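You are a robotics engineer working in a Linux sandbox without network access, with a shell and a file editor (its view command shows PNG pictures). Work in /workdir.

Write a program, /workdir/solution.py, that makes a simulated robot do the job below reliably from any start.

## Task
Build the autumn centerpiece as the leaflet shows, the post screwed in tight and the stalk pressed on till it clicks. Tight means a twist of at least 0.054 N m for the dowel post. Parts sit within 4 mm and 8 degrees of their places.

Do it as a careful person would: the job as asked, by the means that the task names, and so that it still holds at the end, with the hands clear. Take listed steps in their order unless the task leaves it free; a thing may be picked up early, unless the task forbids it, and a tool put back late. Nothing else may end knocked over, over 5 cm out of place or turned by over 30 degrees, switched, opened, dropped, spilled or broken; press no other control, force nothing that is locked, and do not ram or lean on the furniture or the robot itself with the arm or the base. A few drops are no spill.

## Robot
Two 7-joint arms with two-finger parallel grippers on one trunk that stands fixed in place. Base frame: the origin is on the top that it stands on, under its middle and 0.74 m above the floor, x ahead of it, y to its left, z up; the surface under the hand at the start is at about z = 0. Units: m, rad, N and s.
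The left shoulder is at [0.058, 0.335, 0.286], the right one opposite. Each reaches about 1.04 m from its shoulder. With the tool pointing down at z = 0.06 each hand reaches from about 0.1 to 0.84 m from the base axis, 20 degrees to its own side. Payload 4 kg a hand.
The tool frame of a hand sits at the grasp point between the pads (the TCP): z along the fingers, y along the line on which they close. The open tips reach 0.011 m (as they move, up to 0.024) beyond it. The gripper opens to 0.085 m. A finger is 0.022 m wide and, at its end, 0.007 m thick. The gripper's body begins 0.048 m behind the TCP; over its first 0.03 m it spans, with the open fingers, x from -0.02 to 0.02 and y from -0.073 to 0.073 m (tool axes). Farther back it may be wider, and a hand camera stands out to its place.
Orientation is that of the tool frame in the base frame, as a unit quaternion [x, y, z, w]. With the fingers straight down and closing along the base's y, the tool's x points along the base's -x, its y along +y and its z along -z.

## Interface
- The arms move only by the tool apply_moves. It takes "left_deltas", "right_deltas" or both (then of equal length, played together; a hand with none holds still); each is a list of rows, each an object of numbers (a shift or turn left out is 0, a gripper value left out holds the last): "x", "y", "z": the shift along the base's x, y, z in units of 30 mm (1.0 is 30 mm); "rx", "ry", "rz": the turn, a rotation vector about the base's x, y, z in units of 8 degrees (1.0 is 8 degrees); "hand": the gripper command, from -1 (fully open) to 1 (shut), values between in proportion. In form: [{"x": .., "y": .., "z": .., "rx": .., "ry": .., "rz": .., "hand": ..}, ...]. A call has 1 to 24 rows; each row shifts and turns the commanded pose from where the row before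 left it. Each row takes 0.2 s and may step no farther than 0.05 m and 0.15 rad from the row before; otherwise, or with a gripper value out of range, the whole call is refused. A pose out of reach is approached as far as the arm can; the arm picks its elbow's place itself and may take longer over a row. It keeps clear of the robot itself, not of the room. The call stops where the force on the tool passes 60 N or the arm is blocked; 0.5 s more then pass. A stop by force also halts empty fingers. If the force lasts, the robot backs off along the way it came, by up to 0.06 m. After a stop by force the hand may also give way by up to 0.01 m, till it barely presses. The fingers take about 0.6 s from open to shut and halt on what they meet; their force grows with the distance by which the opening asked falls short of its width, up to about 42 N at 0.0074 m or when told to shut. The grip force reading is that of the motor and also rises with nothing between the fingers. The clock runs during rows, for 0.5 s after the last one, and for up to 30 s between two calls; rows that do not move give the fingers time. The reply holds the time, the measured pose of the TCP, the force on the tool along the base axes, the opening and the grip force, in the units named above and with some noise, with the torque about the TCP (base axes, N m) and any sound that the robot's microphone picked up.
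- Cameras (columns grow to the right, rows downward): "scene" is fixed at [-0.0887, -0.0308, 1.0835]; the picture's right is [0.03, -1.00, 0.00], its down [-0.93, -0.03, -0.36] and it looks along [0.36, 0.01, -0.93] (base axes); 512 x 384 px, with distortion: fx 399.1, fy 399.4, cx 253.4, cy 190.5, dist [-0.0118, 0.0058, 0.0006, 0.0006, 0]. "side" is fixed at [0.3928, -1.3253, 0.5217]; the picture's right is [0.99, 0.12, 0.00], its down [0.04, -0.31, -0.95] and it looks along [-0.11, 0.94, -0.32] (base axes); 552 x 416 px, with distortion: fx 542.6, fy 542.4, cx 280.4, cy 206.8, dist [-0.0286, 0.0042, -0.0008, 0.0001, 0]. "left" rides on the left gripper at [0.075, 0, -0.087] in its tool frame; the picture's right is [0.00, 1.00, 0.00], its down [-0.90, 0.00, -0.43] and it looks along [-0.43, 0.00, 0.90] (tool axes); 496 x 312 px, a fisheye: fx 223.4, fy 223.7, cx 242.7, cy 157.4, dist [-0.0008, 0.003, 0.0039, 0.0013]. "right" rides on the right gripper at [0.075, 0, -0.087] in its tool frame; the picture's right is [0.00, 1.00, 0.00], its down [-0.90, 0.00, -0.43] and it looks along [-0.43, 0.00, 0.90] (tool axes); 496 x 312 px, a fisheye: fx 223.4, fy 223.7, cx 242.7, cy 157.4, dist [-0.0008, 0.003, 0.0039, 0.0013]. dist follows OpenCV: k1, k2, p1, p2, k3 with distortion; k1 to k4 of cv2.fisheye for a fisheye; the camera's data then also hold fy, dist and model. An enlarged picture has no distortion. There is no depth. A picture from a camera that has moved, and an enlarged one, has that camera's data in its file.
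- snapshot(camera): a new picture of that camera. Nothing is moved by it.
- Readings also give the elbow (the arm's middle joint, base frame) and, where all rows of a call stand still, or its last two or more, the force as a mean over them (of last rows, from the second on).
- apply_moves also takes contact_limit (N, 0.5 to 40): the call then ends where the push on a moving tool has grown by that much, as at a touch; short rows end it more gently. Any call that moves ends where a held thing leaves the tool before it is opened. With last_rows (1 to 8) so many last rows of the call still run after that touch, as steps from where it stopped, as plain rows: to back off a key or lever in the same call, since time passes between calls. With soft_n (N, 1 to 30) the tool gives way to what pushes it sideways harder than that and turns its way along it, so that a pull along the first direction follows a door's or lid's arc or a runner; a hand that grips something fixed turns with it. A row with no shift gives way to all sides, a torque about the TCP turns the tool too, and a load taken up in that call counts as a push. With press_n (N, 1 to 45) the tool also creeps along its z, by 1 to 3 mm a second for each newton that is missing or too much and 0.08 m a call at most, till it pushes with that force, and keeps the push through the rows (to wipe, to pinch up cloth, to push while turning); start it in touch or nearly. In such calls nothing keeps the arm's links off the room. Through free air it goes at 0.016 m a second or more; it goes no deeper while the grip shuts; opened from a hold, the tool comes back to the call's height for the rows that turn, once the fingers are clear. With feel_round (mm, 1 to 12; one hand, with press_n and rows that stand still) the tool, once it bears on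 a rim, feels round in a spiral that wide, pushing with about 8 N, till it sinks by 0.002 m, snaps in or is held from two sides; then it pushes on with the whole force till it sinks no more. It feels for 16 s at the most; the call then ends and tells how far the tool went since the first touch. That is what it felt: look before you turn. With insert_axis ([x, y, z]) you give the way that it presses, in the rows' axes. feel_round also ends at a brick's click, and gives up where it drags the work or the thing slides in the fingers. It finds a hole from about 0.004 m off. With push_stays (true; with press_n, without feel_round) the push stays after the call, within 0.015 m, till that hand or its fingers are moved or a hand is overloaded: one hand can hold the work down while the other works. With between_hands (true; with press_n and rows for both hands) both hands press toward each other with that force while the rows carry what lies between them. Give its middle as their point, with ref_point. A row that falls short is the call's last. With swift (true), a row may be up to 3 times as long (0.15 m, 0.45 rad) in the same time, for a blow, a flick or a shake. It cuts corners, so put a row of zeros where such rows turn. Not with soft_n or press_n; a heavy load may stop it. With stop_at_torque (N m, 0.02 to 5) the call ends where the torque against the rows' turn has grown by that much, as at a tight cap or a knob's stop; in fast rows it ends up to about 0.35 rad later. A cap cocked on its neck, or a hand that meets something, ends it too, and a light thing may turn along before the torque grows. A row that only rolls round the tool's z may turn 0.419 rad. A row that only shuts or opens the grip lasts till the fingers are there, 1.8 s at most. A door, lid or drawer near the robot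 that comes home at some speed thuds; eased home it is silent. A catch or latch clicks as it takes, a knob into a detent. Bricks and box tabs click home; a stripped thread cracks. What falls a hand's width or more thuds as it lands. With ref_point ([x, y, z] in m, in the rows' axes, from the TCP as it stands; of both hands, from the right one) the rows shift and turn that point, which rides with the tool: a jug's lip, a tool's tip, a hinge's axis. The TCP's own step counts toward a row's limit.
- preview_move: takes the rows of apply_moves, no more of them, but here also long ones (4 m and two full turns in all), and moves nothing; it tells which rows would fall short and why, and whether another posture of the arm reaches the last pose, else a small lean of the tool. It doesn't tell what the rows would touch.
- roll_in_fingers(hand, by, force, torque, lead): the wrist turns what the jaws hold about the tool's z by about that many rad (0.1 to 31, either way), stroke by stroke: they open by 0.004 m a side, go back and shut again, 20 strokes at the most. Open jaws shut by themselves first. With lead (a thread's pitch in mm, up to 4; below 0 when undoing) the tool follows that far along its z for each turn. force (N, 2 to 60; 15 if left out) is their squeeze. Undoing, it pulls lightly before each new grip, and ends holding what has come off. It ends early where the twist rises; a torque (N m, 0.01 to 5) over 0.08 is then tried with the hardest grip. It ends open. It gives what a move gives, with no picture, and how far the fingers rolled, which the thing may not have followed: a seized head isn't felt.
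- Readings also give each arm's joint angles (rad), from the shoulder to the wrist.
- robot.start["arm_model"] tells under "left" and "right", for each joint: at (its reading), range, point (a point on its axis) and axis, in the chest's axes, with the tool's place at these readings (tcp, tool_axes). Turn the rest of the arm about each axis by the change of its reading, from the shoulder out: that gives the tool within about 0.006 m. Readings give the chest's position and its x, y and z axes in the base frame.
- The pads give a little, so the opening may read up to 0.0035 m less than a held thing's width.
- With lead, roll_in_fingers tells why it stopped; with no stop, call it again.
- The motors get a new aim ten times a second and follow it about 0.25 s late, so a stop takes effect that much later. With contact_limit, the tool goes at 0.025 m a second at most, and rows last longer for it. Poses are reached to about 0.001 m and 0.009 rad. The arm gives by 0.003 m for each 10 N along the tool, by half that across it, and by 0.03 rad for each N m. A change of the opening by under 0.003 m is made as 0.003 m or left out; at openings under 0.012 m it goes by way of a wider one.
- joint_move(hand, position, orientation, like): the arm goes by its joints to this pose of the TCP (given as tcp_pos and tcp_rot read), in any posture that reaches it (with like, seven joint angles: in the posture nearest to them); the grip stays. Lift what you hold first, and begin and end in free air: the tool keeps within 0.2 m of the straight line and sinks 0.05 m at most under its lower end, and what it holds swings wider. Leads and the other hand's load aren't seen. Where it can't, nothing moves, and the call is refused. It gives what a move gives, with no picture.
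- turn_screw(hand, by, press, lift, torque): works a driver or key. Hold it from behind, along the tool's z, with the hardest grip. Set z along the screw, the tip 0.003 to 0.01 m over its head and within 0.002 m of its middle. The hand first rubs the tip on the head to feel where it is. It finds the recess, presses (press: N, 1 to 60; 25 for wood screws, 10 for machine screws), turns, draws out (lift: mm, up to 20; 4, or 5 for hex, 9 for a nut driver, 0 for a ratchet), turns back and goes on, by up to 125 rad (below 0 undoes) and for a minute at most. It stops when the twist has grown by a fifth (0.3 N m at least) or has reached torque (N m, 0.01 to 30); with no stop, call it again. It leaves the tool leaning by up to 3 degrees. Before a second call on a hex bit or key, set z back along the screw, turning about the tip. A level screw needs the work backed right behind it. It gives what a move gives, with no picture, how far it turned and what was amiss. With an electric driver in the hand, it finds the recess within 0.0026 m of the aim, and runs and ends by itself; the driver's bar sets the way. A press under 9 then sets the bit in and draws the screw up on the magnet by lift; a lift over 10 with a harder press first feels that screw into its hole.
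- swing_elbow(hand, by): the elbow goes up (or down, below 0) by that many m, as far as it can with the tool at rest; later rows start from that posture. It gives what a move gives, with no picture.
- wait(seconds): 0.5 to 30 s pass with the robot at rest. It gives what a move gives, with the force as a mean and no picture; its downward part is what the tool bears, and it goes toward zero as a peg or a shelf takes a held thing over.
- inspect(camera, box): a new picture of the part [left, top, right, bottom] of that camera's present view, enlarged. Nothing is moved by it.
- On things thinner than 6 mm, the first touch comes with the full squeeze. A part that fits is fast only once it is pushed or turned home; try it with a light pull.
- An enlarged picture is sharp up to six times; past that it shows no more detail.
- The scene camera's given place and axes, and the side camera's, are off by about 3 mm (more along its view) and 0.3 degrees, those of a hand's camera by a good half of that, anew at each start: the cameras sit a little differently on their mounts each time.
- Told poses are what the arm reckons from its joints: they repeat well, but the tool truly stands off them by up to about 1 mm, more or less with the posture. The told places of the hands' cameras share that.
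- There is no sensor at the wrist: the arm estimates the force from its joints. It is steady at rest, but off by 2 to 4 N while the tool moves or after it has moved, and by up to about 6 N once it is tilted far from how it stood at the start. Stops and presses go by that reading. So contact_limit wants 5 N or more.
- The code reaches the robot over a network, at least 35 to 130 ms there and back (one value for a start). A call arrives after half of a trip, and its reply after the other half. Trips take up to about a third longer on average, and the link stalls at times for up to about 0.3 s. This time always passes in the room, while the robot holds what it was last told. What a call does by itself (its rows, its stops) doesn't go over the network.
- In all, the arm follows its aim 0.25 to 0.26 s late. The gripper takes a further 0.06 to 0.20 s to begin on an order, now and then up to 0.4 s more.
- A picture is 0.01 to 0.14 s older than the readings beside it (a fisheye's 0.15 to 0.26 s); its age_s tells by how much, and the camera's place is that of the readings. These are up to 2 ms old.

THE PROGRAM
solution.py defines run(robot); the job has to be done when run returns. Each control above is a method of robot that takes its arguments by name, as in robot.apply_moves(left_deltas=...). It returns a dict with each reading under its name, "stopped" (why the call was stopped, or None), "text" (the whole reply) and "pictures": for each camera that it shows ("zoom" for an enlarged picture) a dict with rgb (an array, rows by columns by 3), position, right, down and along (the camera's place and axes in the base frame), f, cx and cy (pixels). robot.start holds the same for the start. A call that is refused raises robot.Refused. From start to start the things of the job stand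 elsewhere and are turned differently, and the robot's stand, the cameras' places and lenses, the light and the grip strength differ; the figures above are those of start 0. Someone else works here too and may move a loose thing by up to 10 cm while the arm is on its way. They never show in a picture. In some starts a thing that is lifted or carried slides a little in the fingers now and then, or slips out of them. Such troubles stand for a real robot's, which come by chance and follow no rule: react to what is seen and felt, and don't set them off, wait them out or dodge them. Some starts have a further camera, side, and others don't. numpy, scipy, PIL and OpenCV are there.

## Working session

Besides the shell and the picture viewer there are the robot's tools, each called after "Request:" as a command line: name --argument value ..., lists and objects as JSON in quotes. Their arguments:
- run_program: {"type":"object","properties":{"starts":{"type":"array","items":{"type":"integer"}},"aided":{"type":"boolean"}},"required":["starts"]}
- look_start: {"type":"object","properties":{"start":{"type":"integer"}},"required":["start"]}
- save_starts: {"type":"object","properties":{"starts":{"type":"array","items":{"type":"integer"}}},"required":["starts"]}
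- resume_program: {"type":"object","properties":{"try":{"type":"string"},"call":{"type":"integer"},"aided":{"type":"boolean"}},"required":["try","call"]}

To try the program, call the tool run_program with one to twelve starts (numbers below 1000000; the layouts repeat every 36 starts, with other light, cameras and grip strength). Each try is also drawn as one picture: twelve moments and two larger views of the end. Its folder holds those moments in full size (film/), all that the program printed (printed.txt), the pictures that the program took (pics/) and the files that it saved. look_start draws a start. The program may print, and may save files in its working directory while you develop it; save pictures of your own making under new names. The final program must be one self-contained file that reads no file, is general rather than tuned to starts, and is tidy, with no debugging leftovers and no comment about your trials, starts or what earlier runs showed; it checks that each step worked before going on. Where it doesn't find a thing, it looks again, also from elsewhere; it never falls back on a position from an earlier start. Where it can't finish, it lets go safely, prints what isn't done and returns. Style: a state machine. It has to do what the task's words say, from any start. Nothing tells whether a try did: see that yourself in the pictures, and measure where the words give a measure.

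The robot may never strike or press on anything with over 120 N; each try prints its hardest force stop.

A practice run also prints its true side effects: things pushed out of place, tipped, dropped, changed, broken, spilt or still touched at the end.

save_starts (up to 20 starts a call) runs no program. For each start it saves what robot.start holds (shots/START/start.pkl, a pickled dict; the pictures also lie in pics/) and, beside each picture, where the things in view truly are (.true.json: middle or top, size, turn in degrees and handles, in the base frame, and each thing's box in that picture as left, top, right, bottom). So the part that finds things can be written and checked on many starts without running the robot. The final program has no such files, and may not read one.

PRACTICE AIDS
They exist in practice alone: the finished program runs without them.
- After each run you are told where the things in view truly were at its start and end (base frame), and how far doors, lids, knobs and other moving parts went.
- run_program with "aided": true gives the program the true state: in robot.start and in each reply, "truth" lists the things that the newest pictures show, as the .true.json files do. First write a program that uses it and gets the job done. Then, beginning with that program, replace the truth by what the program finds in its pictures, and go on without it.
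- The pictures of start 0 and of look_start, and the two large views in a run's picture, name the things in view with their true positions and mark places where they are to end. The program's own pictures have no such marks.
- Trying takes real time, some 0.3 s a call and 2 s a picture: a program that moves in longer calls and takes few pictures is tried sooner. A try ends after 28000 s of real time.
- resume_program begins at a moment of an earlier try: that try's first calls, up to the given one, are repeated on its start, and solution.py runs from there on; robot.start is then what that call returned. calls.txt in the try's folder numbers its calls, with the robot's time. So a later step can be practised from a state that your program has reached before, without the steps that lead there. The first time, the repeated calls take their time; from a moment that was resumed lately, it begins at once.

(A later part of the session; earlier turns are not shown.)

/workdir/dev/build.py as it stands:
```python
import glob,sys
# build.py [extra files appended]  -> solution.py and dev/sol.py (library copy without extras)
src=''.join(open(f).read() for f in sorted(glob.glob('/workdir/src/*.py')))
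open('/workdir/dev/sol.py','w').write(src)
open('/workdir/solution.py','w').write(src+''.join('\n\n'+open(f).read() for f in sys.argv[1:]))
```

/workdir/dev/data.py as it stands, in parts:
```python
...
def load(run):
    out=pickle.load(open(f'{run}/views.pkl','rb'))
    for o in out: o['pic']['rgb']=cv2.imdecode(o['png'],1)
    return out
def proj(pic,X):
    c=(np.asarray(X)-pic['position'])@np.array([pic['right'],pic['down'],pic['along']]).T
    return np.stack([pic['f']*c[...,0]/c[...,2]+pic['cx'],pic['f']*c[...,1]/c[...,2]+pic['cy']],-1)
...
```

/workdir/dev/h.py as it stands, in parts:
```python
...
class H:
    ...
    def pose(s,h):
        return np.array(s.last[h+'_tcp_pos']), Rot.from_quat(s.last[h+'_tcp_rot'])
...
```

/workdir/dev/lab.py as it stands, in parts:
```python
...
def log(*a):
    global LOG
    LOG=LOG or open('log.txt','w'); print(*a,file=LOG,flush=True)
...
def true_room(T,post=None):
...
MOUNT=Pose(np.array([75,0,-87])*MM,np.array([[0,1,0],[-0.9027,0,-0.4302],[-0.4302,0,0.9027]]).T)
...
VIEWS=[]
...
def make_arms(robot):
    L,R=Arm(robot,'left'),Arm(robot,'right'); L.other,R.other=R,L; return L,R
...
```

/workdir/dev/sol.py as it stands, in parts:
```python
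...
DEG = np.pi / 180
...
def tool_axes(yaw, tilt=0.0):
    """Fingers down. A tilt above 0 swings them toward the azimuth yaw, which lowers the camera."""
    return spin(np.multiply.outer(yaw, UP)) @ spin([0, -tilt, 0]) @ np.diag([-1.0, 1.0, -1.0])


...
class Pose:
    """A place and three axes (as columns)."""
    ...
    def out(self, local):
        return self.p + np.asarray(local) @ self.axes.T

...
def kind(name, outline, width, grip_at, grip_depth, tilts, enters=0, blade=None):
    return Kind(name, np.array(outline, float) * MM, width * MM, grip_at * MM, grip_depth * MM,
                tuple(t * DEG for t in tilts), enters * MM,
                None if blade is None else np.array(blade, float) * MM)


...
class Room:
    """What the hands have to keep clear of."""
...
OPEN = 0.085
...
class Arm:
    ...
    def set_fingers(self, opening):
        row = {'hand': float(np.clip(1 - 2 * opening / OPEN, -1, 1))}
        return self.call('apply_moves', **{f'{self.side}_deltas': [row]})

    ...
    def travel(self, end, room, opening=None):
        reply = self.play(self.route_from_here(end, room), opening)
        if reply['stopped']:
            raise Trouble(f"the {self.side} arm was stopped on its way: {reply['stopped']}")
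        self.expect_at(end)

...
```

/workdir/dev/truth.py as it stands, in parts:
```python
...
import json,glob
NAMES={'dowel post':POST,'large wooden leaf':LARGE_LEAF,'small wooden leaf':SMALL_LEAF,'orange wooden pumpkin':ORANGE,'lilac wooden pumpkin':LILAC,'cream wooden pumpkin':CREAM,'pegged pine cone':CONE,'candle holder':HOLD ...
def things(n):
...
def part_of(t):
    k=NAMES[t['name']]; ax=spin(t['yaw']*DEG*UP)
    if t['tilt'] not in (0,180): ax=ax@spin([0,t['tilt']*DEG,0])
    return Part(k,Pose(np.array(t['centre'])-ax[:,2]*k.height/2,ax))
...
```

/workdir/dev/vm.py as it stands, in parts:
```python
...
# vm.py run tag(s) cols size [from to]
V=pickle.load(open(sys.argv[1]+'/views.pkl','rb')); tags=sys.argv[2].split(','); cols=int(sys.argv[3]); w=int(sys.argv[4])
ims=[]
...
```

View /workdir/m0.png

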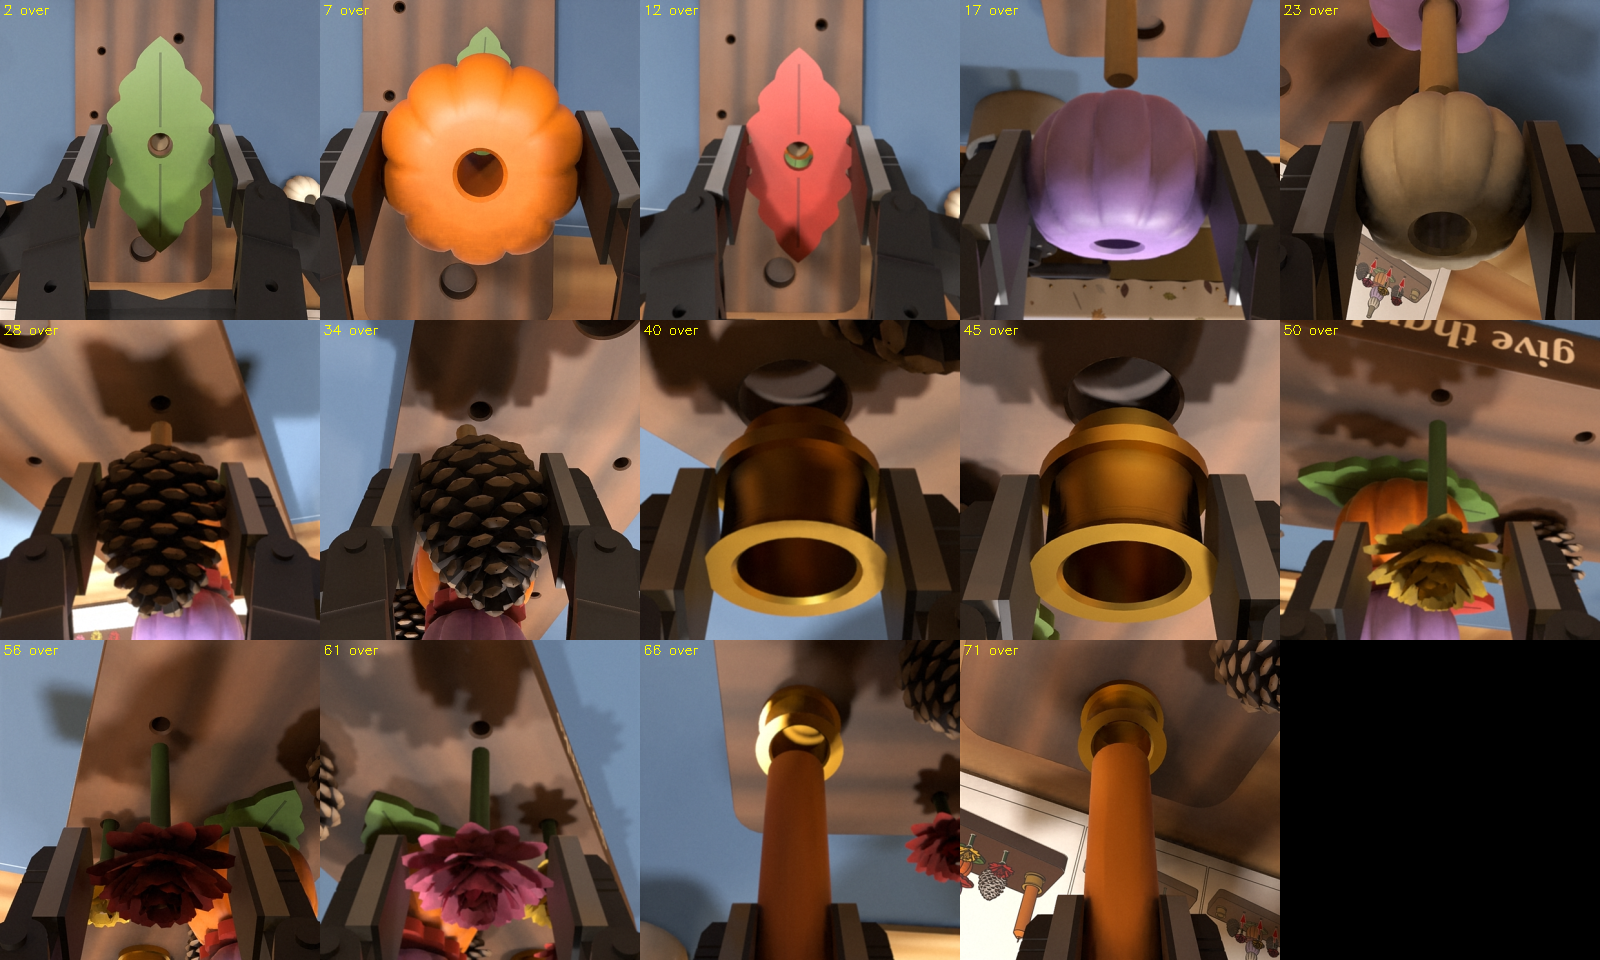

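View /workdir/m.png

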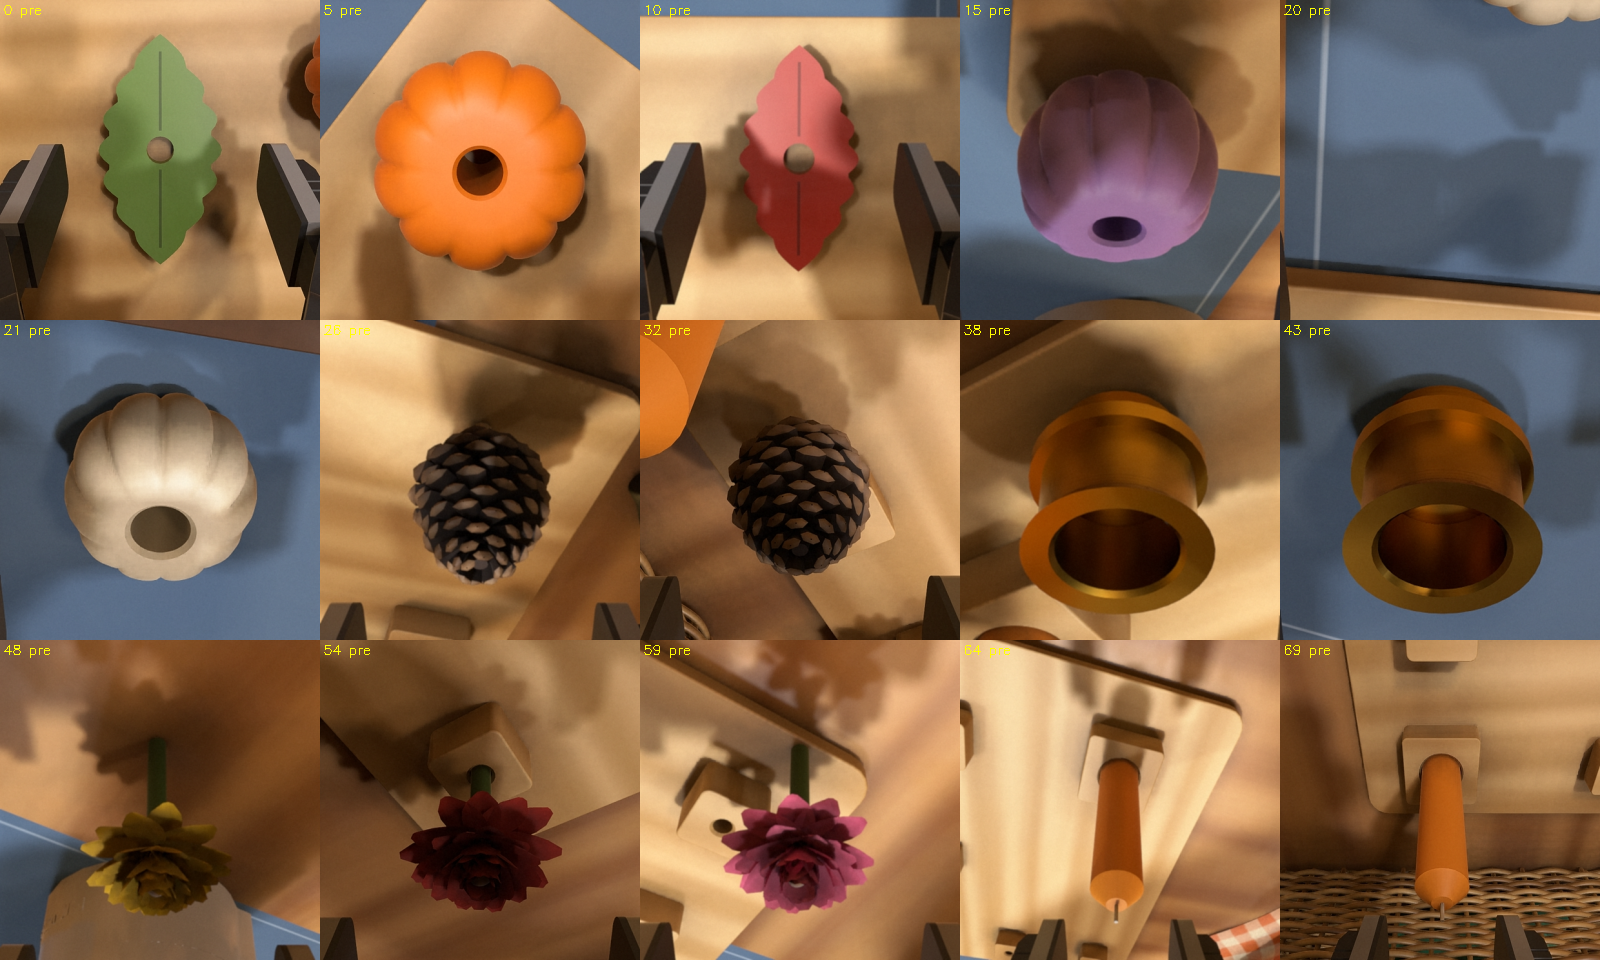

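```bash
cd /workdir; cat > dev/cstat.py <<'E'
from truth import *
import pickle,glob,sys
def feats(rgb):
    lg=np.log(cv2.GaussianBlur(rgb.astype('f4'),(0,0),1.0)+6)
    return np.dstack([lg[...,0]-lg[...,1],lg[...,2]-lg[...,1],lg[...,1]])
def proj(pic,X):
    c=(np.asarray(X)-pic['position'])@np.array([pic['right'],pic['down'],pic['along']]).T
    return np.stack([pic['f']*c[...,0]/c[...,2]+pic['cx'],pic['f']*c[...,1]/c[...,2]+pic['cy']],-1)
def mask(pic,part,shape,shrink,zr=None):
    m=np.zeros(shape,'u1'); k=part.kind
    if k.blade is not None:
        b=k.blade; P=np.r_[b,b[::-1]*[1,-1],b*[-1,-1],b[::-1]*[-1,1]]; P=P*(1-shrink/k.width*2.2)
        cv2.fillPoly(m,[proj(pic,part.pose.out(np.c_[P,np.full(len(P),k.height)])).astype('i4')],1); return m>0
    a=np.linspace(0,6.283,24); o=k.outline
    if zr: o=o[(o[:,0]>=zr[0])&(o[:,0]<=zr[1])]
    lo,hi=(o[0,0]+shrink,o[-1,0]-shrink) if shrink>0 else (o[0,0]+shrink,o[-1,0]-shrink)
    C=[proj(pic,part.pose.out(np.c_[max(r-shrink,1e-4)*np.cos(a),max(r-shrink,1e-4)*np.sin(a),np.full(24,np.clip(z,lo,hi) if shrink>0 else z)])) for z,r in o]
    for A,B in zip(C,C[1:]): cv2.fillConvexPoly(m,cv2.convexHull(np.r_[A,B].astype('i4')),1)
    return m>0
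if __name__=='__main__':
    S={}; rng=np.random.default_rng(0)
    for run in glob.glob('/workdir/runs/008_*')+['/workdir/runs/012_start3']:
        for v in pickle.load(open(run+'/views.pkl','rb')):
            if v['tag'] not in('survey','pre'): continue
            rgb=cv2.imdecode(v['png'],1); F=feats(rgb); allm=np.zeros(F.shape[:2],bool)
            for t in v['truth']:
                if t['name'] not in NAMES: continue
                p=part_of(t); allm|=mask(v['pic'],p,F.shape[:2],-0.005)
                if t['tilt'] not in (0,180,90): continue
                zr=(0.042,1) if 'dahlia' in t['name'] else (0.018,1) if 'cone' in t['name'] else (0.03,1) if t['name'] in('dowel post',) else None
                m=mask(v['pic'],p,F.shape[:2],0.004,zr)
                if m.sum()>30: S.setdefault(p.kind.name,[]).append(F[m][rng.integers(0,m.sum(),300)])
            S.setdefault('bg',[]).append(F[~allm][rng.integers(0,(~allm).sum(),3000)])
    ims=[]
    for k,v in S.items():
        X=np.vstack(v); row=[]
        for B,col in ((np.vstack(S['bg']),0),(X,1)):
            h=np.histogram2d(B[:,1],B[:,0],200,[(-2.4,0.8),(-0.8,2.0)])[0]; g=np.histogram2d(B[:,2],B[:,1],(80,200),[(2,5.6),(-2.4,0.8)])[0]
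            h=np.vstack([h,g]); row.append(np.clip(np.log1p(h/len(B)*2e4)/5,0,1))
        im=(np.dstack([row[0],row[0]*.6+row[1]*.4,row[1]])*255).astype('u1'); cv2.putText(im,k,(2,12),0,.45,(0,255,255)); ims.append(im)
        print(k,len(v),np.round(np.median(X,0),2),np.round(X.std(0),2))
    while len(ims)%7: ims.append(ims[0]*0)
    cv2.imwrite('/workdir/m.png',np.vstack([np.hstack(ims[i:i+7]) for i in range(0,len(ims),7)]))
E
cd dev; python3 cstat.py
```

```text
Traceback (most recent call last):
  File "/workdir/dev/cstat.py", line 33, in <module>
    S.setdefault('bg',[]).append(F[~allm][rng.integers(0,(~allm).sum(),3000)])
                                          ~~~~~~~~~~~~^^^^^^^^^^^^^^^^^^^^^^
  File "numpy/random/_generator.pyx", line 677, in numpy.random._generator.Generator.integers
  File "numpy/random/_bounded_integers.pyx", line 1334, in numpy.random._bounded_integers._rand_int64
ValueError: high <= 0
```

View /workdir/m.png

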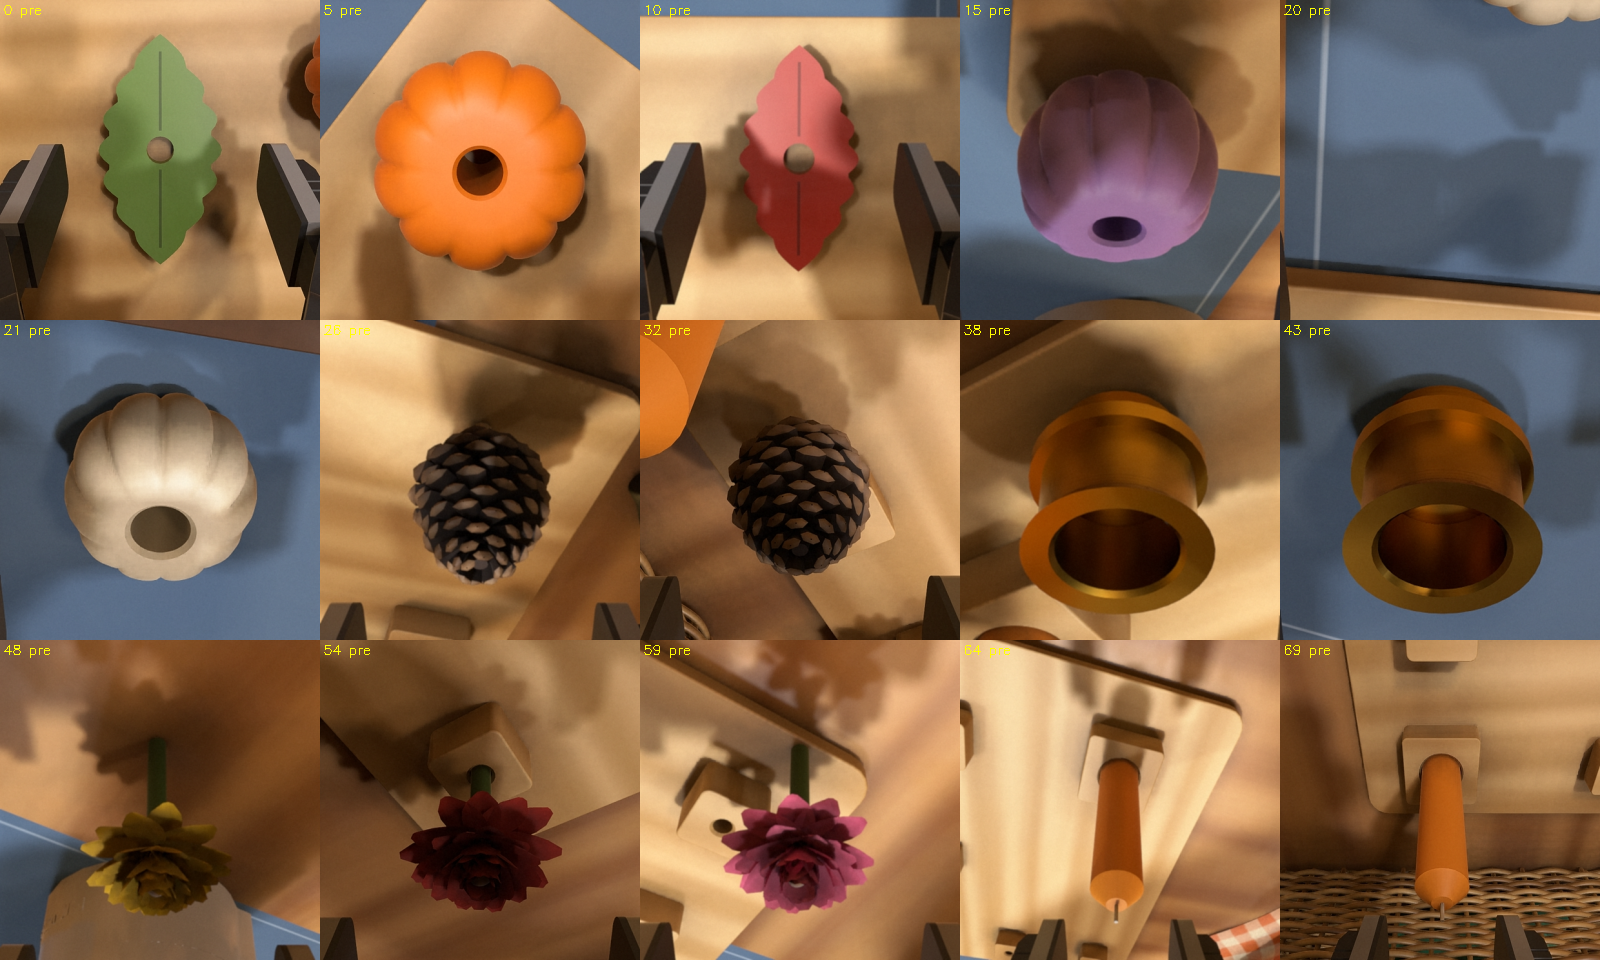

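```bash
cd /workdir/dev; sed -i "s/p=part_of(t); allm|=/p=part_of(t)\n                if unit(p.middle-v['pic']['position'])@v['pic']['along']<0.5: continue\n                allm|=/" cstat.py; python3 cstat.py
```

```text
large leaf 28 [-0.15 -0.55  4.83] [0.08 0.12 0.16]
orange pumpkin 21 [ 0.7  -1.16  4.62] [0.14 0.4  0.43]
candle 33 [ 0.62 -1.12  4.53] [0.11 0.25 0.3 ]
cone 33 [ 0.28 -0.27  3.9 ] [0.07 0.09 0.52]
bg 87 [ 0.27 -0.36  4.65] [0.22 0.27 0.41]
holder 30 [ 0.33 -1.03  4.6 ] [0.26 0.57 0.72]
red dahlia 15 [ 1.03 -0.18  3.36] [0.2  0.09 0.57]
small leaf 27 [ 0.84 -0.17  4.44] [0.16 0.07 0.23]
lilac pumpkin 13 [0.33 0.28 4.53] [0.09 0.12 0.46]
yellow dahlia 11 [ 0.37 -1.24  4.07] [0.08 0.26 0.53]
pink dahlia 10 [0.86 0.1  3.78] [0.17 0.13 0.53]
cream pumpkin 16 [ 0.13 -0.22  5.18] [0.05 0.07 0.41]
```

View /workdir/m.png

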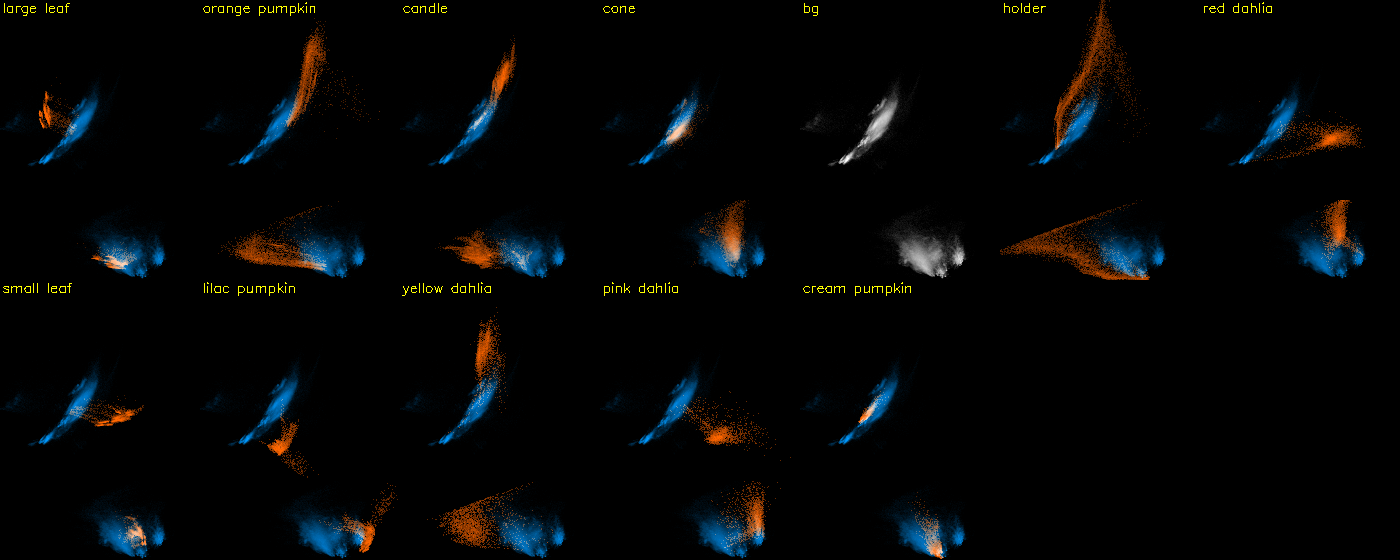

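```bash
cd /workdir; cat > dev/exp3.py <<'E'
def shotbox(arm,box,tag):
    z=arm.robot.inspect(camera=arm.side,box=box); pic=z['pictures']['zoom']
    if not VIEWS: log(list(z.keys()))
    VIEWS.append(dict(tag=tag,side=arm.side,pic={k:v for k,v in pic.items() if k!='rgb'},png=cv2.imencode('.png',pic['rgb'])[1],truth=z.get('truth'),tool=(arm.pose.p,arm.pose.axes),width=arm.width))
def run(robot):
    L,R=make_arms(robot); room=Room(); true=true_room(robot.start['truth']) if any(t['name']=='dowel post' for t in robot.start['truth']) else None
    def at(arm,y,w=None):
        ax=tool_axes(arm.sign*90*DEG,-9*DEG)
        try: arm.travel(Pose(np.array([0.31,y,0.47])-ax@MOUNT.p,ax),room,w)
        except Trouble as e: log(e)
        shotbox(arm,[88,10,258,180],'survey'); shotbox(arm,[228,10,398,180],'survey')
    def fingers(arm):
        for w in (0.03,0.06):
            arm.set_fingers(w); shotbox(arm,[183,140,303,260] if w<0.04 else [163,130,323,290],'fingers')
        arm.set_fingers(OPEN)
    at(R,-0.33); at(L,0.24); fingers(L); at(L,0.03); at(L,0.24); VIEWS.pop(); VIEWS.pop(); at(R,-0.12); fingers(R)
    T={(t['name'],tuple(t['centre'])):t for v in VIEWS for t in v['truth']}
    true=true_room(list(T.values()))
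    if true.trays['left'].p[1]>0.25: at(L,true.trays['left'].p[1]+0.09)
    if true.trays['right'].p[1]-0.17<-0.38: at(R,true.trays['right'].p[1]-0.17)
    pickle.dump(VIEWS,open('views.pkl','wb'))
E
python3 dev/build.py dev/lab.py dev/exp3.py
```

```text
(no output)
```

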